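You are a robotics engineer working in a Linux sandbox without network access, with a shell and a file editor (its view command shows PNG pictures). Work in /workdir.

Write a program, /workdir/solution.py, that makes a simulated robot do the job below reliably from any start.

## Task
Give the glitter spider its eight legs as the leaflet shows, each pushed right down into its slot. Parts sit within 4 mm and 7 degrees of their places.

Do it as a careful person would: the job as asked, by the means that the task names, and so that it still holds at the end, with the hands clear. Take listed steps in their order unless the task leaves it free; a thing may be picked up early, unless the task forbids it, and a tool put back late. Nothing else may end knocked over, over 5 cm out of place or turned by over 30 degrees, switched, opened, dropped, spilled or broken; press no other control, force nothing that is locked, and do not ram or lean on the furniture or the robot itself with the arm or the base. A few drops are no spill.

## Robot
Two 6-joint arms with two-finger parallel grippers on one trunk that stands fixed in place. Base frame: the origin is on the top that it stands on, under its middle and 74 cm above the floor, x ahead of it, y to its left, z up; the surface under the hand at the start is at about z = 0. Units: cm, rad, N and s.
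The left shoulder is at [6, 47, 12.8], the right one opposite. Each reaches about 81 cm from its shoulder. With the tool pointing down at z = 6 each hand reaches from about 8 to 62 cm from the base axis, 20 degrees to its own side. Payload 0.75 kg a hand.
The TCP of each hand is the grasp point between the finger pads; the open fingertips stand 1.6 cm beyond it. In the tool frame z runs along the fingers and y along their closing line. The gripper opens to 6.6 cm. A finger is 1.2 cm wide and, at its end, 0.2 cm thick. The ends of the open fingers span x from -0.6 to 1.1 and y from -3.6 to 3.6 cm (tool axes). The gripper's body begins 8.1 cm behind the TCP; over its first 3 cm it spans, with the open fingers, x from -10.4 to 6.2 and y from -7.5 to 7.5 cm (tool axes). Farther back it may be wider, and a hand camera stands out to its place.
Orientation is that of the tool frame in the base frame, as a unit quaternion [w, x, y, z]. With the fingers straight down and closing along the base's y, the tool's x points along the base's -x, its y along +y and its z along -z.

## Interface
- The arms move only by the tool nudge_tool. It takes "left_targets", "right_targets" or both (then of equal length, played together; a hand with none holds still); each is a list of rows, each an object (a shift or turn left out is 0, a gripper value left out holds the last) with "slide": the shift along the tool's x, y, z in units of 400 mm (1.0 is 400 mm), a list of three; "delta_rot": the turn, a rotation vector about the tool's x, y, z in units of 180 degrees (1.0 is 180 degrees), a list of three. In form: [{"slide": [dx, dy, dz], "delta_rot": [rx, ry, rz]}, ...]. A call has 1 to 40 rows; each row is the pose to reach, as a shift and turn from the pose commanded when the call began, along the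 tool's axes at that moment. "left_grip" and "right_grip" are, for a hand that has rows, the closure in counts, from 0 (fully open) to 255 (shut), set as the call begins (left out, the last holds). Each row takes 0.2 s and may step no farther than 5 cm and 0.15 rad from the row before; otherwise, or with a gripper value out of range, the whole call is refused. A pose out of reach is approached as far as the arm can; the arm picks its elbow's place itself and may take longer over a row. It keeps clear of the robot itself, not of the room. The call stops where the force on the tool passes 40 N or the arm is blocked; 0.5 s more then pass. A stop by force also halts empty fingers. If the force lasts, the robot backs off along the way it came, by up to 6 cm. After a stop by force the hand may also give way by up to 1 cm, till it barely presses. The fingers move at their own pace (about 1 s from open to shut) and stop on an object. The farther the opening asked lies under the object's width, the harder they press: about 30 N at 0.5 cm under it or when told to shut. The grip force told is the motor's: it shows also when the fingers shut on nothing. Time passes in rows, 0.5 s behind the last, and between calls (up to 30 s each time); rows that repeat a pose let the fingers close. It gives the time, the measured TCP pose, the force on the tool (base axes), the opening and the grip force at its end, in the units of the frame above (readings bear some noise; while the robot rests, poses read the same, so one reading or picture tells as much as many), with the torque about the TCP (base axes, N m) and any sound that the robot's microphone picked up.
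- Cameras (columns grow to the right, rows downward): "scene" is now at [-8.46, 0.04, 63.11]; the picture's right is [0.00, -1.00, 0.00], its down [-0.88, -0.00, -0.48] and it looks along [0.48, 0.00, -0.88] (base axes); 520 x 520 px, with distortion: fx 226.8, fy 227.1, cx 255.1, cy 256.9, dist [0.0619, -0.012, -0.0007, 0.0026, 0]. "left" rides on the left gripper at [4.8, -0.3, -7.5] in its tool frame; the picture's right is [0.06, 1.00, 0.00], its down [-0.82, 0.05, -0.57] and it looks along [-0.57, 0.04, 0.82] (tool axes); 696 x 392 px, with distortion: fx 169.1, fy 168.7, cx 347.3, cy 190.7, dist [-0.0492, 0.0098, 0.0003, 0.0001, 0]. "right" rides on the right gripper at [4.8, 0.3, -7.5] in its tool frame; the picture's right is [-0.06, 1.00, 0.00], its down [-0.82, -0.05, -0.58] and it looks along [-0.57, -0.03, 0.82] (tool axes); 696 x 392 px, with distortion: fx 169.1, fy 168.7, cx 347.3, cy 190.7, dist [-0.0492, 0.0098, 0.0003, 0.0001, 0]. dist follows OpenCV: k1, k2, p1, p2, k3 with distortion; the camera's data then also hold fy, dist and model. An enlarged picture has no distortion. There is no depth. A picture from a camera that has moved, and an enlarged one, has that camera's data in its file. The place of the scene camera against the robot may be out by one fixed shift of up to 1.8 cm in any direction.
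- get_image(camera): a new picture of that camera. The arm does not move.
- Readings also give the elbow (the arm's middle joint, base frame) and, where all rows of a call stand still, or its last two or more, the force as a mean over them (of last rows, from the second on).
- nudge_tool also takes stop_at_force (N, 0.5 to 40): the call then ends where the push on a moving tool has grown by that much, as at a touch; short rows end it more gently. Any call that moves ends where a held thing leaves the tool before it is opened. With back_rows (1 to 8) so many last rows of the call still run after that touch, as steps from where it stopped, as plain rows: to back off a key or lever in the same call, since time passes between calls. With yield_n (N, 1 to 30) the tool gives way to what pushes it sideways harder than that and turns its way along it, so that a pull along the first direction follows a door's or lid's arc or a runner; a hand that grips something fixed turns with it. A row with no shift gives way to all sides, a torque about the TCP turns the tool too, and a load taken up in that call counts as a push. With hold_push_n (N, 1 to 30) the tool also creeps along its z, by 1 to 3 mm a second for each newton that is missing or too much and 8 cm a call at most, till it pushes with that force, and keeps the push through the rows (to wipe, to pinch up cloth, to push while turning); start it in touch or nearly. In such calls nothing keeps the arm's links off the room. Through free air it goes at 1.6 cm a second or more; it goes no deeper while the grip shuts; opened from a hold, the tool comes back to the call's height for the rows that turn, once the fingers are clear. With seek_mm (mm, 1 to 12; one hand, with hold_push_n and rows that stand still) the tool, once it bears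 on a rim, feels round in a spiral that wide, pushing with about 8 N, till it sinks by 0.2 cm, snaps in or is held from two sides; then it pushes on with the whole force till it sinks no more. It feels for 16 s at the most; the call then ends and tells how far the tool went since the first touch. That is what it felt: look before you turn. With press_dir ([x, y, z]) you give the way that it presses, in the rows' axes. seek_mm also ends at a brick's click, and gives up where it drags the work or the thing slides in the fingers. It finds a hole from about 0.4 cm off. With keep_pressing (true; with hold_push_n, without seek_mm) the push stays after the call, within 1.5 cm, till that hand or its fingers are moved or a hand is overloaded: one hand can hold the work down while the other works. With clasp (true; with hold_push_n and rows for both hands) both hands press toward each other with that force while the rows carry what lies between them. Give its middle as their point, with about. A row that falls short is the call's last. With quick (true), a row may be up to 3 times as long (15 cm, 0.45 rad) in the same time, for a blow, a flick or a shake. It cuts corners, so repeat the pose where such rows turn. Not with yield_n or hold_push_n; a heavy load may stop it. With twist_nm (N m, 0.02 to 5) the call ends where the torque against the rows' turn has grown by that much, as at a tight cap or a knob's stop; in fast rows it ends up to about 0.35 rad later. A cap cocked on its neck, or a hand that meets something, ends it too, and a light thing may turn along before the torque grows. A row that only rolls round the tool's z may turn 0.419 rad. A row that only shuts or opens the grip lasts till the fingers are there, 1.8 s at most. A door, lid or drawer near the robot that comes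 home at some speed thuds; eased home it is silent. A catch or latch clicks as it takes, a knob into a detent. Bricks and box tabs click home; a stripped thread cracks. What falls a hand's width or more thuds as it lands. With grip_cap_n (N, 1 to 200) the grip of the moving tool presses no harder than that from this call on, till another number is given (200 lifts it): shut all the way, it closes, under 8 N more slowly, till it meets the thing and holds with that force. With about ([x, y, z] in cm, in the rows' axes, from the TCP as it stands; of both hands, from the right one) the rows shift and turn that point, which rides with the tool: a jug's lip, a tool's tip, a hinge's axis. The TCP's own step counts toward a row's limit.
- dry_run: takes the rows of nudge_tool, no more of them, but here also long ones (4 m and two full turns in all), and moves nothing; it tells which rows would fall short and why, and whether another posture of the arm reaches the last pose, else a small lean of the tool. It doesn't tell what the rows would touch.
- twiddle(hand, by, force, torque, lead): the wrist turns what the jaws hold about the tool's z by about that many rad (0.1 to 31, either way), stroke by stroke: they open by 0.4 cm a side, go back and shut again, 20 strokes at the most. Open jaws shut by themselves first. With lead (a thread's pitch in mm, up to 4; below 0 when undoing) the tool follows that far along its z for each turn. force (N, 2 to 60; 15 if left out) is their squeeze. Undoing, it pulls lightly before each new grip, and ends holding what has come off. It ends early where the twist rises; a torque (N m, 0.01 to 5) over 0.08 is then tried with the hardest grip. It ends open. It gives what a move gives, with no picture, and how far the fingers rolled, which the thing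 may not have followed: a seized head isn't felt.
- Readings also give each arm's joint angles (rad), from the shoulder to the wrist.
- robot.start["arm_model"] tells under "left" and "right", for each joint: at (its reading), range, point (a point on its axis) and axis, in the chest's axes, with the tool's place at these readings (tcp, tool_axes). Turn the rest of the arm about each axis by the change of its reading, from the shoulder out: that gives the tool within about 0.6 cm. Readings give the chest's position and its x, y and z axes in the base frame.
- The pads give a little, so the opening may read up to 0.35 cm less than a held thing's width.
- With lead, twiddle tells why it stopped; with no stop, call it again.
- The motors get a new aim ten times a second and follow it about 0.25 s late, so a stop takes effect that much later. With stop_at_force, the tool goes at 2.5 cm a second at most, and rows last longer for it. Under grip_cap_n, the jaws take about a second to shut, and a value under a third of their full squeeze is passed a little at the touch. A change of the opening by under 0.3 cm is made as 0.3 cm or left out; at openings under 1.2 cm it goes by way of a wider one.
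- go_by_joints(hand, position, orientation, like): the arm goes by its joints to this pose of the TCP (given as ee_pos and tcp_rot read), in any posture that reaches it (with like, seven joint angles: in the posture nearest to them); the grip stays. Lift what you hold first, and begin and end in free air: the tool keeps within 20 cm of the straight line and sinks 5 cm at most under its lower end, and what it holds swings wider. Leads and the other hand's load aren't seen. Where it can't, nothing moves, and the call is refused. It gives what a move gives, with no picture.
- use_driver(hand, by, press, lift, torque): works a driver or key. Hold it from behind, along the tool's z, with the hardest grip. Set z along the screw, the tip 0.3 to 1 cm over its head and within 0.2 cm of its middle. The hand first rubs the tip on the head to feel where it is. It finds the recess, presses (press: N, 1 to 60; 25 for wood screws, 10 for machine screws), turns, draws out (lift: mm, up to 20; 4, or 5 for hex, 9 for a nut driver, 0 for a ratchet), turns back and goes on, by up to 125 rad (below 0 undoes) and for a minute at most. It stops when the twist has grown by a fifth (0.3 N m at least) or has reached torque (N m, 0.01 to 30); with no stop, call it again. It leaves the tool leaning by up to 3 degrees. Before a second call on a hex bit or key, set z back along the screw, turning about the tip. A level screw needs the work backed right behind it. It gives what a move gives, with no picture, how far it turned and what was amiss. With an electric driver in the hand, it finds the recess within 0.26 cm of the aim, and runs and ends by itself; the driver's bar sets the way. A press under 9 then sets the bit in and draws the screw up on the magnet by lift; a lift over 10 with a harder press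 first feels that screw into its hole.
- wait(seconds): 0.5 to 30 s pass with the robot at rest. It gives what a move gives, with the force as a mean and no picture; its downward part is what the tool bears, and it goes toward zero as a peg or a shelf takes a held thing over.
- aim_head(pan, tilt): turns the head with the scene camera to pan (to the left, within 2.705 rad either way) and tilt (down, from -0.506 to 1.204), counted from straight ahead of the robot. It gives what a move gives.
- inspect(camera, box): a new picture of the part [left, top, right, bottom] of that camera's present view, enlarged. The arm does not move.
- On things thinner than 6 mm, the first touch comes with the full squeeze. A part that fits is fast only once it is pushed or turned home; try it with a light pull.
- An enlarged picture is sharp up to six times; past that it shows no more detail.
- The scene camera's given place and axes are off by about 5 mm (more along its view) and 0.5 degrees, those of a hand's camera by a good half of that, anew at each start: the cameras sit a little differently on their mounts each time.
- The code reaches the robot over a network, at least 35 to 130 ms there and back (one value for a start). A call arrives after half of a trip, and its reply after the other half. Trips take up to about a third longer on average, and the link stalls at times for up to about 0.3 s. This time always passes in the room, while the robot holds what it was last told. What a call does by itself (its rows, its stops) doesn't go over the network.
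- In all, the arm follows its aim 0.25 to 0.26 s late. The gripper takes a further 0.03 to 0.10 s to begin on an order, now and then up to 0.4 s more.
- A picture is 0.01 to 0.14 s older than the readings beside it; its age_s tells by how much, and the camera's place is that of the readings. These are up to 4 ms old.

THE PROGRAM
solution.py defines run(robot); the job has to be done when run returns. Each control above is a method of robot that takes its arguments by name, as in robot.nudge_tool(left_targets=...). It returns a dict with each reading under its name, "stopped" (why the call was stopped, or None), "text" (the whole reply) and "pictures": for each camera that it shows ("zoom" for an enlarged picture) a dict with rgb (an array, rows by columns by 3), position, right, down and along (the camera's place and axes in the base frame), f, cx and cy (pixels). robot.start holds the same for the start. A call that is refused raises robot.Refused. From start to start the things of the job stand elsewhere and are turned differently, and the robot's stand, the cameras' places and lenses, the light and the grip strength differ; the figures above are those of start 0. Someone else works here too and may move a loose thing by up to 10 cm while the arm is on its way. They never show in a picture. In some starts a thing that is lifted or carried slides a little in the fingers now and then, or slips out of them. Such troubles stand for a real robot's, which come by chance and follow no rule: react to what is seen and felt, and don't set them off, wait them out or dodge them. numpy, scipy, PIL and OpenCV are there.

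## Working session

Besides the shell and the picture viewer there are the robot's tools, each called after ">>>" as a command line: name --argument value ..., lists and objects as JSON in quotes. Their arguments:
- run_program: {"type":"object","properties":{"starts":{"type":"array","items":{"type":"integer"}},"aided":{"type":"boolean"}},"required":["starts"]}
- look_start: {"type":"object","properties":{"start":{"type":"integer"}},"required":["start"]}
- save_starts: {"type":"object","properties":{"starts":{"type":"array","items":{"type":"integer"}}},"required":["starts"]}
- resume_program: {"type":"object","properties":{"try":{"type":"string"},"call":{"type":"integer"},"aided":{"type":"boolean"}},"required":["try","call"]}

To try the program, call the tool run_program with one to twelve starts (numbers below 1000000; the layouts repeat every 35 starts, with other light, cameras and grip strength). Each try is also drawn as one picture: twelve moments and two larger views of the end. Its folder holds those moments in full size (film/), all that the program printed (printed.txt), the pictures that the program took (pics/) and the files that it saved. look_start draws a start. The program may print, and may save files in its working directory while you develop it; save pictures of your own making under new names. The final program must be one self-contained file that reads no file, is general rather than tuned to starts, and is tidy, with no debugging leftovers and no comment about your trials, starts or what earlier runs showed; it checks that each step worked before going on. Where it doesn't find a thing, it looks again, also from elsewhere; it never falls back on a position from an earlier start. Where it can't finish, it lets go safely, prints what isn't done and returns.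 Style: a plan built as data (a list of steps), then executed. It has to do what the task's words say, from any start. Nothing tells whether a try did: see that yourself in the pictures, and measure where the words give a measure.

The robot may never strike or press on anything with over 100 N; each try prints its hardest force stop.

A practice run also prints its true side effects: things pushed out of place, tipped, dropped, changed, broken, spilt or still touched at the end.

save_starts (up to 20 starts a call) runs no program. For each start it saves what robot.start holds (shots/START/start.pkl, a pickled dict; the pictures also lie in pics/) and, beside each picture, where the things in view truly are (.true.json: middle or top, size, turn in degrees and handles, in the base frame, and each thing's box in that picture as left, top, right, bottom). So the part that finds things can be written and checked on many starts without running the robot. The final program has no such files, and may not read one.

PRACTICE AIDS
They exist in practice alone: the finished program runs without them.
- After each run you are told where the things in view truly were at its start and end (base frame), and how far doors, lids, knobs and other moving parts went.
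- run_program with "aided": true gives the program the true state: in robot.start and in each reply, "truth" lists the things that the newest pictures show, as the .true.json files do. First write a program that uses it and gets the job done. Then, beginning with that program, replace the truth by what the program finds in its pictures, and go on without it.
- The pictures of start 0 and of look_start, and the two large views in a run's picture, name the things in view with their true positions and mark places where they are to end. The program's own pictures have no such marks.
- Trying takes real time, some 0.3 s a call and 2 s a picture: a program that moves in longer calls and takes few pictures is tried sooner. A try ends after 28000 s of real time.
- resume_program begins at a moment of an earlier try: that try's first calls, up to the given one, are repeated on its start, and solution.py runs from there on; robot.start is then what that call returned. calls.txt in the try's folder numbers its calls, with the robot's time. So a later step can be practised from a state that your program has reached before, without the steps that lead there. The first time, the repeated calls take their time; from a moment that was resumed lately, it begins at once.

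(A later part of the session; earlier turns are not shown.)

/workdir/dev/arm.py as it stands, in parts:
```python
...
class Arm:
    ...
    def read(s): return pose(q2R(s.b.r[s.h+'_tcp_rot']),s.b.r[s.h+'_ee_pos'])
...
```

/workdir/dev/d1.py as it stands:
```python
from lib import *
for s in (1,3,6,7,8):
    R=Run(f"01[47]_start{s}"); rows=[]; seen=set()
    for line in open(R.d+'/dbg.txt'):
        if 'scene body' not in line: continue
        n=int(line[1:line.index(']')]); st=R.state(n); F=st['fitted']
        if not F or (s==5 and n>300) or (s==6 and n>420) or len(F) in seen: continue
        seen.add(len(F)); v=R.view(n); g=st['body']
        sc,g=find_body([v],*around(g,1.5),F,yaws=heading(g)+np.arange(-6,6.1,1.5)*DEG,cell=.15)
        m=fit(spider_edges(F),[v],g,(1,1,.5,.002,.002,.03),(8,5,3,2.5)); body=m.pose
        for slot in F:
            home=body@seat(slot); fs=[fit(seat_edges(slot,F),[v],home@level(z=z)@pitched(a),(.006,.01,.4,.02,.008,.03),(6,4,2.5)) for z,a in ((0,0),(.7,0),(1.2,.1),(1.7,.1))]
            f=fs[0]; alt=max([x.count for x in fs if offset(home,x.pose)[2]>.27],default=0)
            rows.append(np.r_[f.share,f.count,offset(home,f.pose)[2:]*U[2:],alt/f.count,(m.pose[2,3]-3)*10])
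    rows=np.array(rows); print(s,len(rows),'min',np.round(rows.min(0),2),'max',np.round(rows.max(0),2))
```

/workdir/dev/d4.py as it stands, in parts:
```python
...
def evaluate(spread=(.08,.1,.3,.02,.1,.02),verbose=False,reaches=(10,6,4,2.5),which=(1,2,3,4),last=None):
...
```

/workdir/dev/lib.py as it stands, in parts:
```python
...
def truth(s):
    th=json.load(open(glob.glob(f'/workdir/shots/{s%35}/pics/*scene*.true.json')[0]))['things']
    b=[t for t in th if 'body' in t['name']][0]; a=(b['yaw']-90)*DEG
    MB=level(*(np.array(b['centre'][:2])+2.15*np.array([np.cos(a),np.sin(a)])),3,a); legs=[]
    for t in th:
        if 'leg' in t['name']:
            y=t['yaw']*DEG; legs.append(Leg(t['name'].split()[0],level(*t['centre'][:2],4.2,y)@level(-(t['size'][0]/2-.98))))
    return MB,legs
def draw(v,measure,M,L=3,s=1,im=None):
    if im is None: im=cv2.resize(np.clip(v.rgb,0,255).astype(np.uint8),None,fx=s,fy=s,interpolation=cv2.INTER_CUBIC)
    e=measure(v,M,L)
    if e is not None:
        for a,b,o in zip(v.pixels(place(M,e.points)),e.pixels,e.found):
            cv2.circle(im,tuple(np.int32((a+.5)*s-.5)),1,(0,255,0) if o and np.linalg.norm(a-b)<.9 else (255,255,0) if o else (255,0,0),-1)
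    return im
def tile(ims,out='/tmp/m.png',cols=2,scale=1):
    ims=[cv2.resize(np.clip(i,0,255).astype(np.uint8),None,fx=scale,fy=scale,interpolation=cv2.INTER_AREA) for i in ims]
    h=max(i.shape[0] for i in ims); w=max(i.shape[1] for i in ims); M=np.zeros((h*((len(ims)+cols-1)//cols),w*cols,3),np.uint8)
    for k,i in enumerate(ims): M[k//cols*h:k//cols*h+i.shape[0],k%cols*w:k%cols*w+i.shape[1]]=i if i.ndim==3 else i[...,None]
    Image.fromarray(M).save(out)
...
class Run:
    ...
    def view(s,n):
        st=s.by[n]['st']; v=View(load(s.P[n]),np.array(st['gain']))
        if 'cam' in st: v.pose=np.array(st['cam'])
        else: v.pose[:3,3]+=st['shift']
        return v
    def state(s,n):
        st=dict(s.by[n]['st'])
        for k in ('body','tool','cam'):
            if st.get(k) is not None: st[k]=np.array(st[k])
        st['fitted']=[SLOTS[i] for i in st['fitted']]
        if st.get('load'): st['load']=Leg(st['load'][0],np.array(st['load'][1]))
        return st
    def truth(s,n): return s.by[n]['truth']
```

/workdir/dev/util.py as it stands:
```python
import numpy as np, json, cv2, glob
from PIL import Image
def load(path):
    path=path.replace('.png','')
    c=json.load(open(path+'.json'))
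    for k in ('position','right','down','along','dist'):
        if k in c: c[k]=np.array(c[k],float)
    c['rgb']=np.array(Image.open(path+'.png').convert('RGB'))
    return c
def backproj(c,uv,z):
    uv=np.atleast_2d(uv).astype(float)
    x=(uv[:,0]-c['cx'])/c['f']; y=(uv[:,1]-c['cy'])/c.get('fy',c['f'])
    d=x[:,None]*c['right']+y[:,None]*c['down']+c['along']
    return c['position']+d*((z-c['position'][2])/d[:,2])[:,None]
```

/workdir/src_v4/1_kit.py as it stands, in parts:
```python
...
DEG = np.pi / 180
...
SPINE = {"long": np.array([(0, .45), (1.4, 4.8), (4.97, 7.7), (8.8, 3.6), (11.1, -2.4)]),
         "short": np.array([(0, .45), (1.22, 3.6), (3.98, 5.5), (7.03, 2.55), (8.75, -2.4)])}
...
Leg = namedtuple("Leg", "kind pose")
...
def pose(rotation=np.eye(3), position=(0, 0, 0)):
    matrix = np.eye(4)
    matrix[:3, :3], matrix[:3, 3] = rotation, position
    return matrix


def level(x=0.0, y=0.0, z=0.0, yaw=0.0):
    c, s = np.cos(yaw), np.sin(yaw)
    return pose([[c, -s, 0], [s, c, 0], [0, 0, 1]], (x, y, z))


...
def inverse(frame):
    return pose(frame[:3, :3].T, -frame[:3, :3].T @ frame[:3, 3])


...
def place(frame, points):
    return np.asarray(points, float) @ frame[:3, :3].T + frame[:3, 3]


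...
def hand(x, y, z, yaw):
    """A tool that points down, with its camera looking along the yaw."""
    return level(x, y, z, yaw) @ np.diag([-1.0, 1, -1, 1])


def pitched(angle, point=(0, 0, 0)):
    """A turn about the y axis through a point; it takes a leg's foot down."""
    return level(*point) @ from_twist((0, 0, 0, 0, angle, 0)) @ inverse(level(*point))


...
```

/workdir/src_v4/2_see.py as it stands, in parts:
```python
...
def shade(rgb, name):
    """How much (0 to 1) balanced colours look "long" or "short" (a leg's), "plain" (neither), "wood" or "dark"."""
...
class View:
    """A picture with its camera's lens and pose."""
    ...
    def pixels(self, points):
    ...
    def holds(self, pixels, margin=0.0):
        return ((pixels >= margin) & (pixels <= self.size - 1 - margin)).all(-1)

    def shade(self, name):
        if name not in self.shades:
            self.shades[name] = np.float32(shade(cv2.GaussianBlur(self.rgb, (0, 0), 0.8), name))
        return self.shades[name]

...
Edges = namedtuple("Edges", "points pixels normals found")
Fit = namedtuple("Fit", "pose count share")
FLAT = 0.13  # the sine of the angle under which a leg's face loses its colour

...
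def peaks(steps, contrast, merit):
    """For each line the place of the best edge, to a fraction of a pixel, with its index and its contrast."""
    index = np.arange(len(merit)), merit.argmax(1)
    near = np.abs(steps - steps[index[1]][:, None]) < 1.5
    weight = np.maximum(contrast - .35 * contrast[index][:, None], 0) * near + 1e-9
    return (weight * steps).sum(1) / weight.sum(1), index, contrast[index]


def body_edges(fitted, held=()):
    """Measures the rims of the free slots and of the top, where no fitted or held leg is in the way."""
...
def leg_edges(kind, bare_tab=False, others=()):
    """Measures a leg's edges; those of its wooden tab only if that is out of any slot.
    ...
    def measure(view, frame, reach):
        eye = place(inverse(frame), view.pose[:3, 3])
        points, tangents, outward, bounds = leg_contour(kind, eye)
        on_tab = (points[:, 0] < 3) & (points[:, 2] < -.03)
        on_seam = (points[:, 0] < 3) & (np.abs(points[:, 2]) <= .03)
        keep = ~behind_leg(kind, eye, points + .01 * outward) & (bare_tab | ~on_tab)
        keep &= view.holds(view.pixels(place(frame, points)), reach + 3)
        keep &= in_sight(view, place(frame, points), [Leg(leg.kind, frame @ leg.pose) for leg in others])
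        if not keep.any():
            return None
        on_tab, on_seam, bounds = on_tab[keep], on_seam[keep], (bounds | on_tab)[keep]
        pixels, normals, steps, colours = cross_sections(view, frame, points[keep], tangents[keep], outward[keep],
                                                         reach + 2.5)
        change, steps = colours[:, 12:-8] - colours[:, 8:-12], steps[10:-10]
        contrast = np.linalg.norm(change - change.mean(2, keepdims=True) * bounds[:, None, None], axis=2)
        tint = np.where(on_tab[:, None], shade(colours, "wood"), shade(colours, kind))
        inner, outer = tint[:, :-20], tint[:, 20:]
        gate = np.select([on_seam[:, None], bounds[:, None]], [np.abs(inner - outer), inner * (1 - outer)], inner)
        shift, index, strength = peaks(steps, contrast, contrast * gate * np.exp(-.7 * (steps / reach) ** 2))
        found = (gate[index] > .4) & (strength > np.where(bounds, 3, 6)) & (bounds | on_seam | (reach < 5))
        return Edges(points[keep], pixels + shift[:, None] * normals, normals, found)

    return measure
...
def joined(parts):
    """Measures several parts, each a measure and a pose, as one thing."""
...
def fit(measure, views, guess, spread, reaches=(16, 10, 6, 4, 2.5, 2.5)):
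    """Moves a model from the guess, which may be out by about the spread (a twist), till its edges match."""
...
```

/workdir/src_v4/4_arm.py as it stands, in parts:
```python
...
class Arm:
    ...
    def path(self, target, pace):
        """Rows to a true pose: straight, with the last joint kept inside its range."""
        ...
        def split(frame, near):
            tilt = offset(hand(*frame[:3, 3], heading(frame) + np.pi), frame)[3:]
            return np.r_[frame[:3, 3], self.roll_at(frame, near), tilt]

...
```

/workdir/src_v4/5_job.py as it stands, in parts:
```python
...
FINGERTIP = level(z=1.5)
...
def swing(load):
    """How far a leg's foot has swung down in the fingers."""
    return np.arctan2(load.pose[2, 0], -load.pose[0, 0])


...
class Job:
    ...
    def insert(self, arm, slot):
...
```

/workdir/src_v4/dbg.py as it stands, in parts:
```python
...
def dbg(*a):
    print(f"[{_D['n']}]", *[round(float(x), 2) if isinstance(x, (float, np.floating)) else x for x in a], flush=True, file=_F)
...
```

View /tmp/m.png

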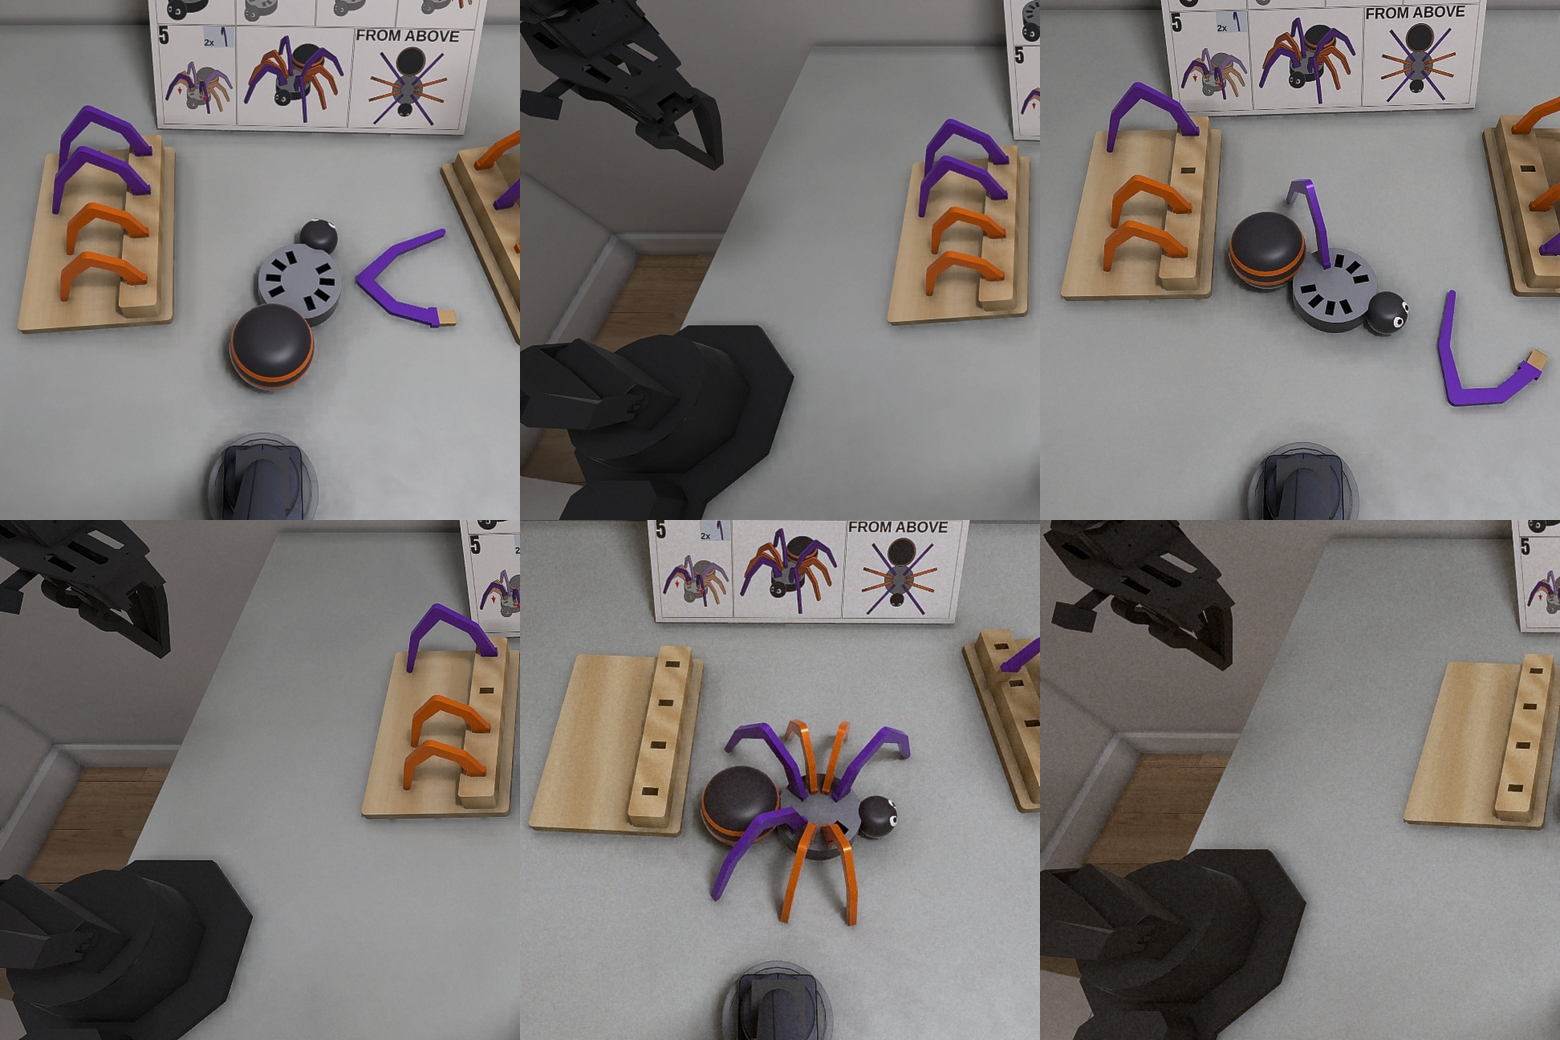

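```bash
cd /workdir/dev; awk -F'[][]' '$2>=150 && $2<=235' ../runs/018_start25/dbg.txt | grep -v "enter\|hover\|down" | cut -c1-150; python3 - <<'E'
from lib import *
ims=[]
for s,ns in ((3,(88,94,95,96)),(25,(311,322,324,337))):
    R=Run(f'018_start{s}')
    for n in ns:
        st=R.state(n); v=R.view(n); ld=st['load']; M=st['tool']@ld.pose
        t=min([t for t in R.truth(n) if 'long' in t['name']],key=lambda t:np.linalg.norm(np.array(t['centre'])-place(M,(5.3,0,2.8))))
        print(s,n,np.round(place(M,(5.29,0,2.82)),1),t['centre'],t['tilt'],np.round(st['tool'][:3,3],1))
        ims.append(draw(v,leg_edges('long',True),M,3))
tile(ims,cols=4,scale=.65)
E
```

```text
[153] sight leg 2.5 112 0.92 [-4.   4.9  0.4  0.   0.   0.3]
[155] sight leg 0.5 133 0.91 [-0.5  0.1  0.4 -0.3  0.1 -0.4]
[156] at leg [-1.3  0.9  0.5 -0.1 -0.1  0.3]
[158] sight load 78 0.65 [0.1 1.2 0.4 0.2 0.  0.1] swing 0.08 hand 0.1 true 1
[166] sight load 115 0.59 [-0.7 -0.1  1.7 -0.3  0.8  0.4] swing 0.93 hand 0.3 true 1
[168] sight body 3 275 0.92 [-3.2  4.3 -1.4 -0.1 -0.4  0.3]
[171] sight load 140 0.75 [-1.6 -0.2  6.7 -0.1  5.6  0. ] swing 6.58 hand 0.1 true 5
[173] stance 27.0 -15.0 60.0 3.89
[182] sight leg 0.5 97 0.77 [-3.8 -0.1  2.1 -0.1  0.  -0. ]
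[184] at leg [ 0.5  0.5  0.  -0.1  0.2 -0. ]
[188] sight load 117 0.75 [-2.5  0.4  6.2 -0.2  2.2 -0.1] swing 2.03 hand -4.5 true 5
[194] sight load 129 0.66 [ 0.2 -0.   1.1 -0.1 -1.5 -0.2] swing 0.5 hand -4.7 true 5
[194] stance 27.0 -15.0 60.0 3.89
[203] sight leg 0.5 90 0.71 [ 0.4  0.4  1.7  0.  -0.   0.6]
[205] at leg [ 0.6  1.2 -0.4 -0.1 -0.4 -0.3]
[209] sight load 68 0.54 [-1.3  0.9 -0.2 -0.4  0.9 -1.2] swing 0.89 hand -4.7 true 5
[215] sight load 125 0.64 [ 0.1 -0.2  0.6  0.2 -1.   0.7] swing -0.12 hand -4.9 true 5
[217] sight body 3 282 0.94 [ 0.1 -0.2  0.   0.2  0.   0.1]
[218] sight load 100 0.66 [0.2 0.1 0.1 0.1 2.6 0.1] swing 2.51 hand 0.2 true 3
[220] sight body 1 243 0.85 [-0.8 -0.1  2.  -0.9  0.2 -0. ]
[223] sight load 151 0.8 [-2.9 -0.2  7.9 -0.1  1.8  0.4] swing 4.3 hand -1.4 true 1
[225] stance 27.0 -15.0 60.0 3.89
[234] sight leg 0.5 88 0.71 [-5.6  0.5  2.2 -0.1 -0.  -0.3]
3 88 [ 20.6 -35.4   7.3] [20.3, -35.4, 7.0] 0 [ 19.8 -30.9   8.4]
3 94 [ 20.5 -35.2  23.8] [20.4, -35.2, 22.8] 2 [ 19.7 -30.8  25.1]
3 95 [ 20.5 -35.2  23.8] [20.4, -35.2, 22.8] 2 [ 19.7 -30.8  25.1]
3 96 [ 20.5 -35.2  23.8] [20.4, -35.2, 22.9] 2 [ 19.7 -30.8  25.1]
25 311 [ 29.5 -10.5   5.5] [29.6, -10.4, 5.3] 5 [ 27.3 -14.5   6.3]
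25 322 [ 28.2 -33.4  25. ] [28.2, -33.5, 26.1] 2 [ 24.1 -35.9  27.3]
25 324 [ 28.2 -33.4  25. ] [28.2, -33.5, 26.1] 2 [ 24.1 -35.9  27.3]
25 337 [ 17.5 -22.6   5.3] [17.5, -22.5, 5.3] 5 [ 14.3 -25.7   6.2]
```

View /tmp/m.png

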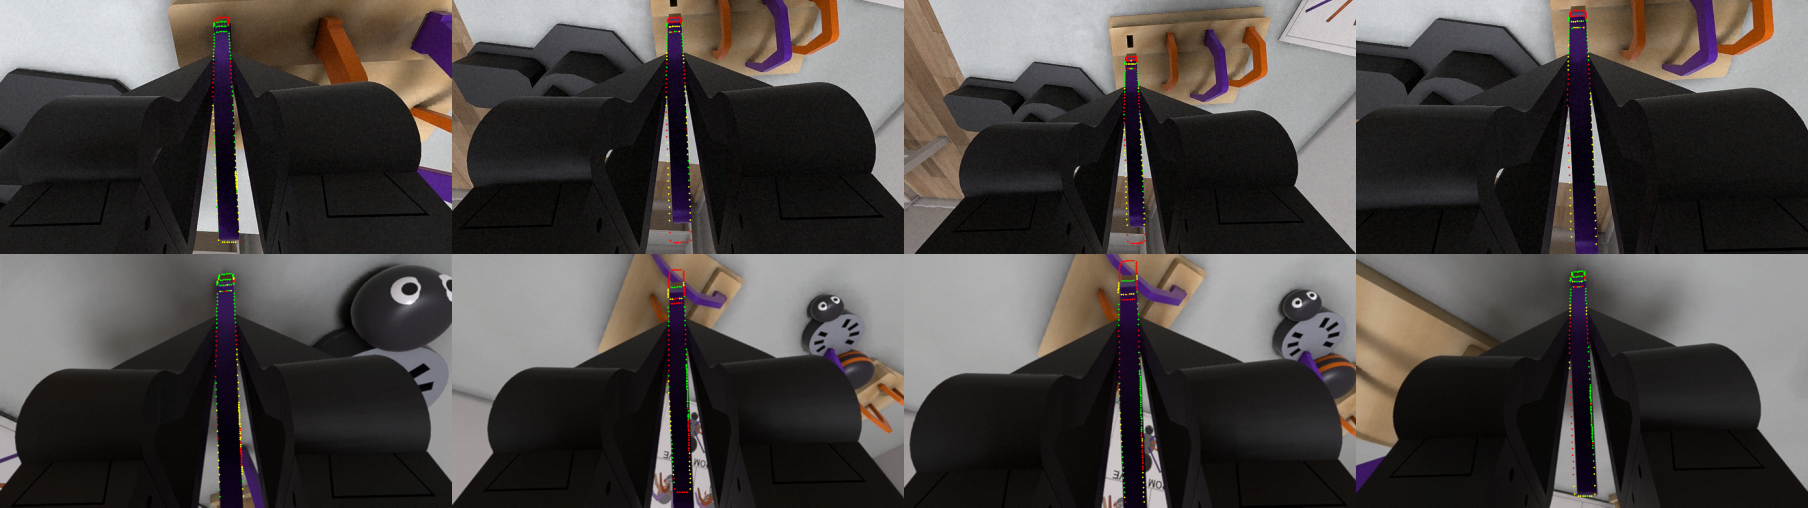

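```bash
cd /workdir/dev; cat > e1.py <<'E'
from lib import *
import re
for d in sorted(glob.glob(f'/workdir/runs/{sys.argv[1]}_*'),key=lambda d:int(re.search(r'start(\d+)',d)[1])):
    R=Run(d); prev=None; out=[]; lift=0
    for l in R.L:
        st=l.get('st')
        if not st or 'cam' not in st: continue
        if not st.get('load') or not l['truth']:
            if not st.get('load'): prev=None
            continue
        st=R.state(l['n']); ld=st['load']; M=st['tool']@ld.pose; c=(5.29,0,2.82) if ld.kind=='long' else (4.1,0,1.7)
        ts=[t for t in l['truth'] if ld.kind in t['name']]
        if not ts: continue
        t=min(ts,key=lambda t:np.linalg.norm(np.array(t['centre'])-place(M,c)))
        if np.linalg.norm(np.array(t['centre'])-place(M,c))>4: continue
        p=place(inverse(st['tool']),t['centre'])
        if prev is None: lift+=1; t0=l['r'].get('clock')
        elif np.linalg.norm(p-prev[0])>.35 and st['tool'][2,3]>8.5:
            out.append(f"L{lift}n{l['n']}z{st['tool'][2,3]:.0f}:({(p-prev[0])[0]*10:.0f},{(p-prev[0])[2]*10:.0f}|{t['tilt']})")
        prev=(p,t['tilt'])
    print(d.split('/')[-1],lift,' '.join(out))
E
python3 e1.py 018
```

```text
018_start3 8 L1n94z25:(-0,9|2) L2n170z23:(-1,2|0) L6n432z25:(3,-7|3) L6n433z25:(-1,5|2) L8n569z25:(4,1|1)
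018_start4 9 L1n96z24:(2,3|3) L2n152z24:(-4,3|3) L3n208z24:(-3,3|1) L4n261z24:(-4,4|5) L5n313z24:(-2,5|2) L6n364z24:(-8,1|1) L7n418z25:(2,6|8) L7n425z14:(1,5|5) L8n451z24:(-3,4|5) L9n504z25:(1,4|5) L9n508z24:(-9,3|2)
018_start9 8 L1n99z23:(1,-1|2) L2n152z23:(-12,1|1) L3n207z25:(-13,1|3) L4n263z25:(5,-0|0) L5n321z24:(-7,-0|1) L6n378z24:(8,-0|1) L8n490z24:(13,-1|1)
018_start13 8 L2n175z23:(-7,-1|2) L3n226z25:(2,1|2) L4n279z24:(8,0|1) L5n329z24:(7,-1|1) L6n383z23:(-10,-0|1) L7n436z25:(6,0|1) L8n490z24:(13,0|1) L8n505z27:(1,0|2) L8n509z23:(-1,0|1) L8n524z27:(0,1|2) L8n528z23:(-0,0|1) L8n543z27:(1,-0|1) L8n547z23:(-1,0|1)
018_start14 8 L1n103z23:(5,-1|1) L2n156z23:(3,2|1) L3n215z25:(5,-1|2) L5n319z23:(4,-1|2) L6n375z24:(-6,1|2) L7n431z24:(-12,1|2)
018_start18 8 L8n532z24:(-5,1|1)
018_start24 9 L1n101z24:(4,-0|2) L3n215z25:(5,-0|1) L4n268z24:(-7,1|2) L6n376z23:(6,-2|1) L7n432z24:(3,2|3) L8n487z24:(-9,7|7) L9n509z24:(-2,0|0)
018_start25 16 L1n113z23:(-7,1|2) L2n168z23:(-2,4|5) L10n378z24:(-3,-0|1) L11n430z25:(-0,4|1) L13n589z24:(9,-0|0) L15n714z24:(16,3|5) L16n784z23:(7,-0|1)
018_start26 8 L2n180z24:(-4,1|2) L3n233z25:(-4,1|1) L4n283z24:(-6,2|1) L5n334z24:(-2,-2|1) L6n387z23:(12,-1|1) L8n493z23:(10,-1|0)
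018_start32 8 L1n63z24:(-6,-1|3) L2n124z24:(2,1|1) L3n177z24:(-4,-1|4) L4n232z25:(9,-1|2) L5n284z24:(-15,2|1) L6n335z24:(-6,2|0) L7n385z24:(-21,2|1) L8n441z24:(13,1|1)
018_start36 8 L1n94z23:(13,3|4) L2n146z24:(4,3|1) L3n206z24:(-4,6|5) L4n256z24:(2,-1|1) L5n312z24:(-11,2|1) L7n415z25:(1,3|5) L7n417z25:(-12,4|1)
018_start61 8 L2n177z24:(-6,0|1) L3n231z25:(-1,-1|1) L4n288z24:(-3,5|8) L5n343z24:(-2,-1|2) L6n396z24:(-8,1|1)
```

```bash
cd /workdir/dev; cat > e1.py <<'E'
import re,glob,sys,numpy as np
for d in sorted(glob.glob(f'/workdir/runs/{sys.argv[1]}_*'),key=lambda d:int(re.search(r'start(\d+)',d)[1])):
    L=open(d+'/dbg.txt').read().splitlines(); out=[]; lift=0; k=0; low=[]
    for i,l in enumerate(L):
        if 'at leg' in l: lift+=1; k=0
        m=re.match(r'\[(\d+)\] sight load (\d+) (\S+) \[(.*?)\] swing (\S+) hand (\S+) true (\S+)',l)
        if m:
            o=np.array(m[4].split(),float); k+=1
            if 'in?' in L[i+1] or k==1: continue
            low.append(float(m[3]))
            if abs(o[2])>3 or abs(o[4])>3.5: out.append(f"L{lift}.{k}n{m[1]}(z{o[2]:.0f} p{o[4]:.0f} sw{float(m[5]):.0f} tr{m[7]}{float(m[6]):+.0f} {m[3]})")
    print(d.split('/')[-1][4:],lift,np.percentile(low,[0,10,50]).round(2),' '.join(out))
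E
python3 e1.py 018
```

```text
start3 8 [0.46 0.61 0.82] L1.2n96(z8 p2 sw2 tr2+0 0.46) L3.3n236(z-1 p4 sw5 tr4-1 0.69) L6.2n430(z2 p4 sw4 tr4+0 0.62)
start4 9 [0.54 0.64 0.75] L1.3n97(z-1 p5 sw5 tr3-1 0.75) L4.3n262(z1 p4 sw5 tr5-1 0.76) L5.3n314(z1 p4 sw5 tr2-2 0.74) L7.2n420(z-0 p7 sw8 tr8-0 0.54) L7.4n426(z0 p6 sw13 tr5-8 0.84) L8.2n448(z4 p-1 sw-0 tr4-5 0.76) L8.3n452(z-3 p4 sw4 tr5+1 0.65) L9.2n506(z1 p5 sw5 tr5-0 0.65)
start9 8 [0.63 0.67 0.8 ] L7.3n436(z7 p0 sw1 tr1-0 0.76) L8.3n491(z4 p0 sw1 tr1+1 0.81) L8.5n497(z-3 p-1 sw0 tr1-2 0.85)
start13 8 [0.52 0.6  0.74] L7.2n434(z4 p0 sw0 tr0+0 0.68)
start14 8 [0.59 0.64 0.78] L2.2n154(z5 p1 sw1 tr1+0 0.59) L7.2n429(z9 p-10 sw2 tr0-1 0.61) L7.5n438(z-5 p-0 sw1 tr1-1 0.93)
start18 8 [0.55 0.66 0.74] L1.7n157(z5 p-14 sw2 tr3-3 0.71) L2.2n214(z4 p1 sw1 tr2+1 0.58) L2.5n223(z-4 p-0 sw1 tr2-2 0.72) L4.4n325(z1 p4 sw4 tr2-1 0.81) L7.2n479(z4 p0 sw0 tr1+0 0.67) L8.4n536(z5 p1 sw1 tr1+1 0.71) L8.5n539(z-4 p-0 sw1 tr1-1 0.9)
start24 9 [0.52 0.62 0.75] L3.2n213(z1 p4 sw5 tr4+0 0.68) L7.3n433(z6 p3 sw4 tr3-0 0.68) L8.3n488(z8 p7 sw9 tr7-1 0.84)
start25 16 [0.49 0.63 0.71] L1.5n120(z-3 p-0 sw1 tr1-1 0.7) L2.3n171(z7 p6 sw7 tr5+0 0.75) L4.4n223(z8 p2 sw4 tr1-1 0.8) L5.2n246(z8 p-15 sw2 tr5-5 0.63) L6.2n275(z5 p-7 sw1 tr5-4 0.63) L7.2n296(z7 p-8 sw1 tr5-5 0.73) L8.2n324(z5 p-4 sw16 tr2-2 0.49) L10.5n385(z-4 p-0 sw2 tr2-3 0.81) L11.7n461(z7 p-12 sw9 tr2-5 0.7) L15.3n715(z-0 p4 sw5 tr5+0 0.84)
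start26 8 [0.56 0.63 0.74] 
start32 8 [0.58 0.64 0.76] L1.2n61(z4 p1 sw1 tr1+0 0.61) L1.5n74(z-5 p0 sw1 tr1-0 0.8) L8.3n442(z4 p-0 sw0 tr1-1 0.73)
start36 8 [0.62 0.66 0.8 ] L1.3n95(z1 p4 sw4 tr4+0 0.79) L3.3n207(z0 p4 sw6 tr5-0 0.83) L7.2n415(z1 p4 sw4 tr5+0 0.63) L8.2n471(z9 p-12 sw1 tr1+1 0.62)
start61 8 [0.62 0.66 0.8 ] L4.2n285(z5 p1 sw1 tr1-0 0.74) L4.3n289(z-1 p8 sw8 tr8-1 0.87) L5.2n341(z1 p4 sw4 tr4+1 0.66)
```

```bash
cd /workdir/dev; grep -h "sight load" ../runs/018_start14/dbg.txt | awk -F'[][]' '$2>=415 && $2<=440' | cut -c1-120; python3 - <<'E'
from lib import *
ims=[]
for s,n,bare in ((14,421,False),(14,427,True),(9,434,True),(32,59,True)):
    R=Run(f'018_start{s}'); n=min(k for k in R.P if k>=n-1 and R.state(k).get('load'))
    st=R.state(n); v=R.view(n); ld=st['load']
    if s==14: ld=R.state(min(k for k in R.P if k>=419 and R.state(k).get('load')))['load']
    M=st['tool']@ld.pose; print(s,n)
    v2=View.__new__(View); v2.__dict__=dict(v.__dict__); 
    im=cv2.resize(np.clip((v.rgb/255)**.6*255,0,255).astype(np.uint8),None,fx=2,fy=2,interpolation=cv2.INTER_CUBIC)
    im=draw(v,leg_edges(ld.kind,bare),M,3,2,im); c=im.shape[1]//2
    ims.append(im[:,c-190:c+190])
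tile(ims,cols=4)
E
```

```text
[421] sight load 75 0.66 [-4.4  0.8 -4.1  0.7 12.6  0.1] swing 12.61 hand -0.7 true 0
[429] sight load 86 0.61 [  3.6   0.1   8.6  -0.8 -10.4  -0.4] swing 2.2 hand -0.6 true 0
[432] sight load 94 0.66 [ 0.4 -0.   0.2 -0.  -1.1  0.1] swing 1.14 hand -0.8 true 2
[435] sight load 102 0.68 [-0.4  0.1  1.3  0.3  0.4  0.5] swing 1.51 hand 0.0 true 1
[438] sight load 78 0.93 [ 1.1  0.  -4.8 -0.2 -0.2 -0.5] swing 1.32 hand -1.3 true 1
14 420
14 427
9 433
32 59
```

View /tmp/m.png

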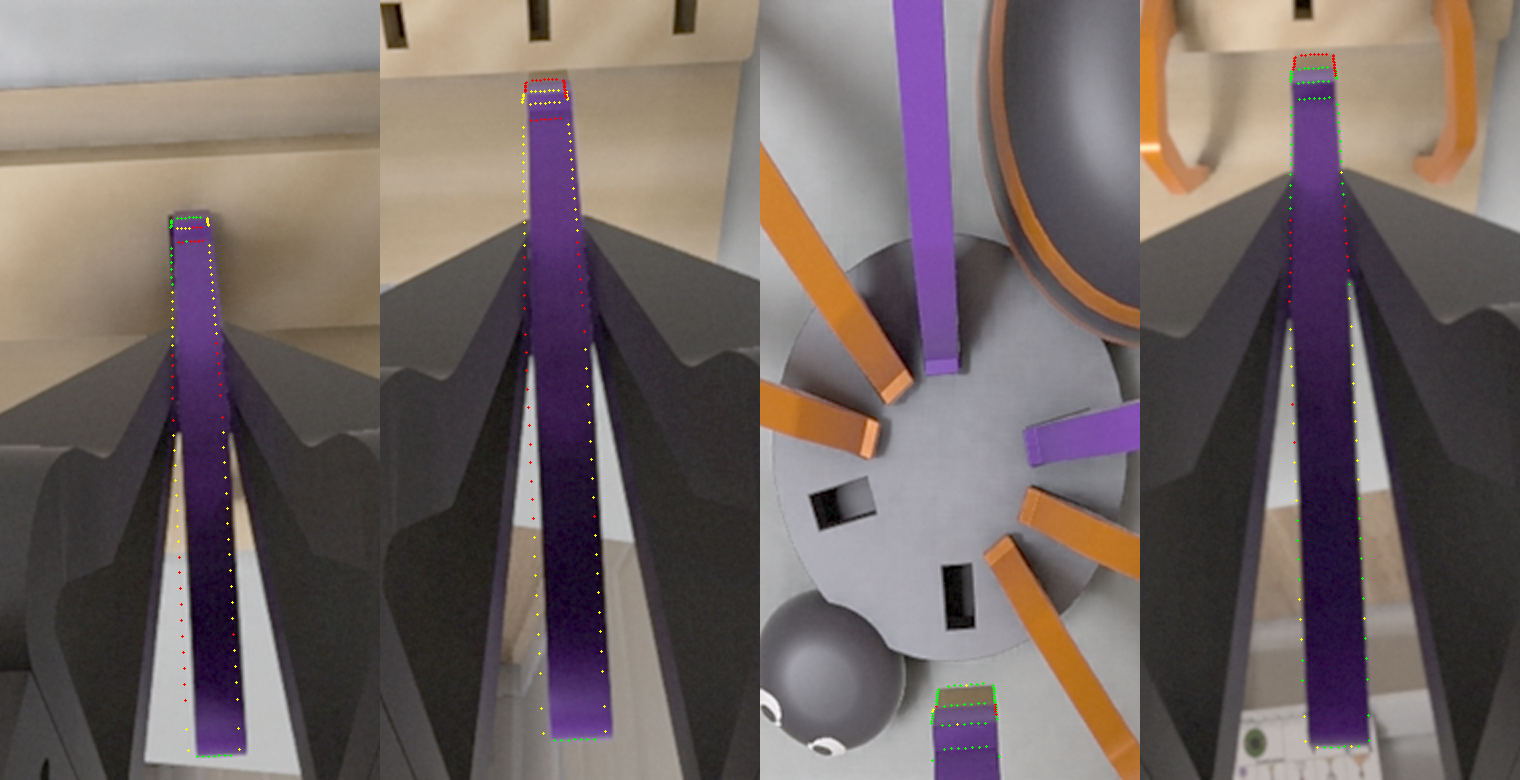

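```bash
cd /workdir && python3 - <<'E'
p='src/2_see.py'; s=open(p).read()
old=s[s.index("        change, steps = colours[:, 12:-8]"):s.index("        return Edges(points[keep], pixels + shift[:, None] * normals, normals, found)")]
new='''        change, steps = colours[:, 12:-8] - colours[:, 8:-12], steps[10:-10]
        hue = np.linalg.norm(change - change.mean(2, keepdims=True) * bounds[:, None, None], axis=2)
        contrast = np.where(on_tab[:, None], hue, np.linalg.norm(change, axis=2))
        tint = np.where(on_tab[:, None], shade(colours, "wood"), shade(colours, kind))
        inner, outer = tint[:, :-20], tint[:, 20:]
        gate = np.select([on_seam[:, None], bounds[:, None]], [np.abs(inner - outer), inner * (1 - outer)], inner)
        shift, index, strength = peaks(steps, contrast, MERIT(contrast, hue) * gate * np.exp(-.7 * (steps / reach) ** 2))
        found = (gate[index] > .4) & (strength > np.where(on_tab, 3, 6)) & (bounds | on_seam | (reach < 5))
'''
s=s.replace(old,new).replace("FLAT = 0.13","MERIT = lambda contrast, hue: np.sqrt(contrast * hue)\nFLAT = 0.13")
open(p,'w').write(s)
E
cd dev; cat > e2.py <<'E'
from lib import *
import lib,re,pickle,os
C={'long':(5.29,0,2.82),'short':(4.1,0,1.7)}
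def build():
    lifts=[]
    for d in sorted(glob.glob('/workdir/runs/018_*')):
        R=Run(d); L=open(d+'/dbg.txt').read().splitlines()
        ats=[int(re.match(r'\[(\d+)',l)[1]) for l in L if 'at leg' in l]+[10**6]
        ins=[int(re.match(r'\[(\d+)',l)[1]) for l in L if '  enter' in l or 'stance' in l or 'SETBACK' in l]
        for a,b in zip(ats,ats[1:]):
            b=min([b]+[i for i in ins if i>a]); seq=[]; last=None
            for n in sorted(k for k in R.P if a<k<=b):
                st=R.state(n)
                if not st.get('load') or not R.truth(n): continue
                if not seq: first=st['load']
                v=R.view(n); M=st['tool']@first.pose
                if not v.holds(v.pixels(place(M,[(-1,0,0),(SPINE[first.kind][2][0],0,SPINE[first.kind][2][1])]))).all(): continue
                if last is not None and np.allclose(last,st['tool'],atol=.05): continue
                last=st['tool']
                t=min([t for t in R.truth(n) if first.kind in t['name']],key=lambda t:np.linalg.norm(np.array(t['centre'])-place(M,C[first.kind])))
                seq.append((n,st['tool'],t['centre'][2],t['tilt']))
            if len(seq)>1: lifts.append((d,tuple(first),seq))
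    return lifts
if not os.path.exists('/tmp/e2.pkl'): pickle.dump(build(),open('/tmp/e2.pkl','wb'))
lifts=pickle.load(open('/tmp/e2.pkl','rb')); Rs={}
def ev(step,sel=slice(None),show=0):
    rows=[]
    for d,first,seq in lifts[sel]:
        R=Rs[d]=Rs.get(d) or Run(d); load=Leg(*first); z0=None
        for j,(n,tool,tz,tt) in enumerate(seq):
            load,f=step(R.view(n),tool,load,j); M=tool@load.pose
            dz=(place(M,C[load.kind])[2]-tz)*10; tilt=np.degrees(np.arccos(M[2,2]))
            rows.append((j,f.share,f.count,dz,tilt-tt,int(re.search(r'start(\d+)',d)[1]),n))
    rows=np.array(rows)
    for s in set(rows[:,5]):
        for j0 in (True,False):
            m=(rows[:,5]==s)&((rows[:,0]==0)==j0); rows[m,3]-=np.median(rows[m,3])
    print('share',np.percentile(rows[:,1],[0,2,10,50]),'dz',np.percentile(np.abs(rows[:,3]),[50,90,98,100]),'tilt',np.percentile(np.abs(rows[:,4]),[50,90,98,100]),'bias',rows[:,4].mean().round(2),len(rows))
    for r in sorted(rows,key=lambda r:-abs(r[3])/4-abs(r[4])/3)[:show]: print('   ',np.round(r,2))
    return rows
def make(spread,reaches,first=(.3,.1,.2,.02,.002,.05)):
    def step(v,tool,load,j):
        tip=tool@FINGERTIP; on=inverse(FINGERTIP)@load.pose
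        f=fit(joined([(leg_edges(load.kind,j>0),on)]),[v],tip,spread if j else first,reaches)
        return Leg(load.kind,inverse(tool)@f.pose@on),f
    return step
if __name__=='__main__':
    t=time.time()
    for name,m in (('rgb',lambda c,h:c),('geo',lambda c,h:np.sqrt(c*h))):
        lib.MERIT=m; print(name); ev(make((.08,.1,.6,.02,.15,.04),(40,24,14,8,4,2.5)),show=5)
    print(time.time()-t)
E
python3 e2.py
```

```text
rgb
share [0.58 0.65 0.69 0.82] dz [0.55 1.46 2.47 3.57] tilt [0.43 0.94 1.67 2.82] bias 0.03 402
    [  3.     0.79 111.     3.4   -0.82  13.   283.  ]
    [  1.     0.71 139.    -3.52   0.54  36.   144.  ]
    [  2.     0.79 156.    -1.3    2.02  26.   125.  ]
    [  1.     0.62 108.    -0.99   2.23  26.   120.  ]
    [  1.     0.77 151.    -3.49   0.31  36.   415.  ]
geo
share [0.58 0.66 0.7  0.83] dz [0.59 1.47 2.58 3.49] tilt [0.43 0.92 1.67 2.33] bias 0.02 402
    [  3.     0.74 147.    -2.12  -1.86  26.   128.  ]
    [  2.     0.73 110.    -2.34  -1.55  32.    64.  ]
    [  1.     0.66 130.    -3.49   0.66  36.   144.  ]
    [  1.     0.58 114.    -1.08   2.33  26.   120.  ]
    [  2.     0.79 156.    -1.46   2.    26.   125.  ]
47.87527918815613
```

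```bash
cd /workdir/dev; cat > e3.py <<'E'
from e2 import *
import d4
for name,m in (('rgb',lambda c,h:c),('geo',lambda c,h:np.sqrt(c*h))):
    lib.MERIT=m; o=d4.evaluate(spread=(.08,.1,.6,.02,.15,.04),reaches=(40,24,14,8,4,2.5),last=(.03,.05,.05,.01,.05,.01)); print(name,o.mean(0)[3:],o.std(0)[3:])
for z,a in ((-1,0),(0,-15),(-1,-30),(0,-45),(1,10)):
    for reaches in ((40,24,14,8,4,2.5),(70,40,24,14,8,4,2.5)):
        def step(v,tool,load,j):
            tip=tool@FINGERTIP; on=inverse(FINGERTIP)@load.pose
            g=tip@level(z=z)@pitched(-a*DEG) if j==1 else tip
            f=fit(joined([(leg_edges(load.kind,j>0),on)]),[v],g,(.08,.1,.6,.02,.25,.04) if j else (.3,.1,.2,.02,.002,.05),reaches)
            return Leg(load.kind,inverse(tool)@f.pose@on),f
        print(z,a,reaches[0],end=' '); ev(step,slice(0,None,4))
E
python3 - <<'E'
import sys; sys.path.insert(0,'/workdir/dev')
from lib import *
# sign check: tip@pitched(+a) turns the foot which way?
on=inverse(FINGERTIP)@inverse(hand(.85,0,4,0)); print(swing(Leg('long',FINGERTIP@pitched(.2)@on))/DEG)
E
python3 e3.py
```

```text
11.459155902616464
rgb [-0.43 -0.16  1.14  1.28  1.1   0.86 74.5 ] [0.37 0.46 0.52 1.69 1.41 0.04 2.4 ]
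geo [-0.43 -0.14  1.13  1.28  1.1   0.87 75.06] [0.37 0.45 0.51 1.69 1.41 0.03 1.92]
-1 0 40 share [0.56 0.65 0.69 0.84] dz [0.45 1.32 2.07 3.52] tilt [0.43 1.01 1.5  2.89] bias 0.08 104
-1 0 70 share [0.57 0.65 0.7  0.84] dz [0.45 1.32 2.09 3.53] tilt [0.43 1.01 1.5  2.66] bias 0.08 104
0 -15 40 share [0.59 0.66 0.69 0.84] dz [0.49 1.51 2.07 3.56] tilt [0.4  0.97 1.45 2.95] bias 0.09 104
0 -15 70 share [0.55 0.67 0.7  0.83] dz [0.48 1.44 2.08 3.55] tilt [0.41 0.96 1.45 3.74] bias 0.1 104
-1 -30 40 share [0.   0.16 0.41 0.76] dz [  0.72   9.2  411.63 431.31] tilt [  0.74  24.13  57.82 120.96] bias 8.86 104
-1 -30 70 share [0.   0.18 0.39 0.78] dz [  0.56   8.8  305.6  361.92] tilt [  0.66  20.46  53.34 107.89] bias 6.81 104
0 -45 40 share [0.4  0.48 0.69 0.84] dz [0.44 1.68 2.52 3.24] tilt [ 0.42  1.08 12.3  15.06] bias 0.5 104
0 -45 70 share [0.39 0.45 0.69 0.84] dz [0.43 1.58 2.51 3.26] tilt [ 0.43  1.17 13.28 15.09] bias 0.62 104
1 10 40 share [0.59 0.63 0.67 0.84] dz [0.55 1.53 3.83 4.37] tilt [0.37 0.87 1.42 5.55] bias -0.01 104
1 10 70 share [0.52 0.63 0.68 0.83] dz [0.55 1.69 3.13 4.01] tilt [0.37 0.86 1.42 4.86] bias -0.02 104
```

```bash
cd /workdir && python3 - <<'E'
p='src/2_see.py'; s=open(p).read()
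s=s.replace("MERIT = lambda contrast, hue: np.sqrt(contrast * hue)\n","").replace("MERIT(contrast, hue) * gate","contrast * gate")
old=s[s.index("        hue = np.linalg.norm(change"):s.index("        tint = np.where(on_tab")]
s=s.replace(old,"        contrast = np.linalg.norm(change - change.mean(2, keepdims=True) * on_tab[:, None, None], axis=2)\n")
open(p,'w').write(s)
E
cd dev; cat > e3.py <<'E'
from e2 import *
for z,a in ((-1,15),(-1,30),(0,45),(-2,0)):
    for reaches in ((40,24,14,8,4,2.5),):
        def step(v,tool,load,j):
            tip=tool@FINGERTIP; on=inverse(FINGERTIP)@load.pose
            g=tip@level(z=z)@pitched(-a*DEG) if j==1 else tip
            f=fit(joined([(leg_edges(load.kind,j>0),on)]),[v],g,(.08,.1,.6,.02,.25,.04) if j else (.3,.1,.2,.02,.002,.05),reaches)
            return Leg(load.kind,inverse(tool)@f.pose@on),f
        print(z,a,reaches[0],end=' '); ev(step,slice(0,None,4))
E
python3 e3.py; python3 d1.py; python3 c8.py | grep share
```

```text
-1 15 40 share [0.51 0.6  0.7  0.83] dz [0.45 1.39 2.17 3.66] tilt [0.41 1.13 1.9  2.94] bias 0.16 104
-1 30 40 share [0.45 0.46 0.55 0.83] dz [0.55 2.96 3.85 5.11] tilt [0.58 1.92 3.99 4.23] bias 0.27 104
0 45 40 share [0.32 0.34 0.52 0.82] dz [ 0.61  4.74 18.92 21.31] tilt [ 0.43  3.46 57.15 66.91] bias 4.83 104
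-2 0 40 share [0.52 0.62 0.69 0.84] dz [0.4  1.29 2.05 3.55] tilt [0.41 1.06 1.55 2.88] bias 0.1 104
1 28 min [ 0.62 78.   -0.56 -0.34 -0.23 -1.77  0.37  4.48] max [  0.99 197.     1.76   0.41   0.58   1.13   1.22   6.98]
3 28 min [  0.6  119.    -0.95  -0.82  -0.2   -1.31   0.65   0.01] max [  0.99 178.     2.58   0.48   0.61   1.88   0.88   3.82]
6 15 min [  0.81 120.    -1.1   -0.31   0.02  -1.66   0.67   0.92] max [  0.97 183.     1.75   0.4    0.56   1.67   0.88   6.68]
7 36 min [  0.73 104.    -0.45  -0.52  -0.53  -0.87   0.     0.25] max [  0.97 203.     1.08   0.91   0.58   2.38   0.95   3.36]
8 36 min [  0.7  107.    -0.31  -0.31  -0.83  -0.59   0.    -0.39] max [  0.99 208.     0.7    0.4    0.45   0.84   1.01   2.04]
1 7 share [0.8  0.85 0.92] rms [2.4 5.9 0.8 0.7 0.4 0.4 0.7 0.4 0.4]
2 3 share [0.86 0.95 0.93] rms [2.8 3.  0.7 1.1 1.  0.3 0.2 0.3 0.2]
3 8 share [0.86 0.91 0.96] rms [4.1 3.2 0.6 0.3 1.  0.5 0.7 0.5 0.2]
5 4 share [0.84 0.86 0.87] rms [6.4 7.  0.5 0.5 0.3 0.4 0.9 0.3 0.2]
6 6 share [0.89 0.95 0.95] rms [3.7 4.1 0.8 0.5 0.3 0.4 0.3 0.2 0.2]
```

```bash
cd /workdir/dev; grep -h "sight body" ../runs/018_start*/dbg.txt | awk '$4==0.2{print $5}' | sort -n | head -12 | tr '\n' ' '; python3 - <<'E'
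from lib import *
R=Run('018_start13'); ims=[]
for n in (494,497):
    n=min(k for k in R.P if k>=n-1); st=R.state(n); v=R.view(n); held=[Leg(st['load'].kind,st['tool']@st['load'].pose)]
    ims.append(draw(v,body_edges(st['fitted'],held),st['body'],3,1))
tile(ims,cols=2)
E
```

```text
32 32 33 36 39 40 43 45 47 47 49 50 
```

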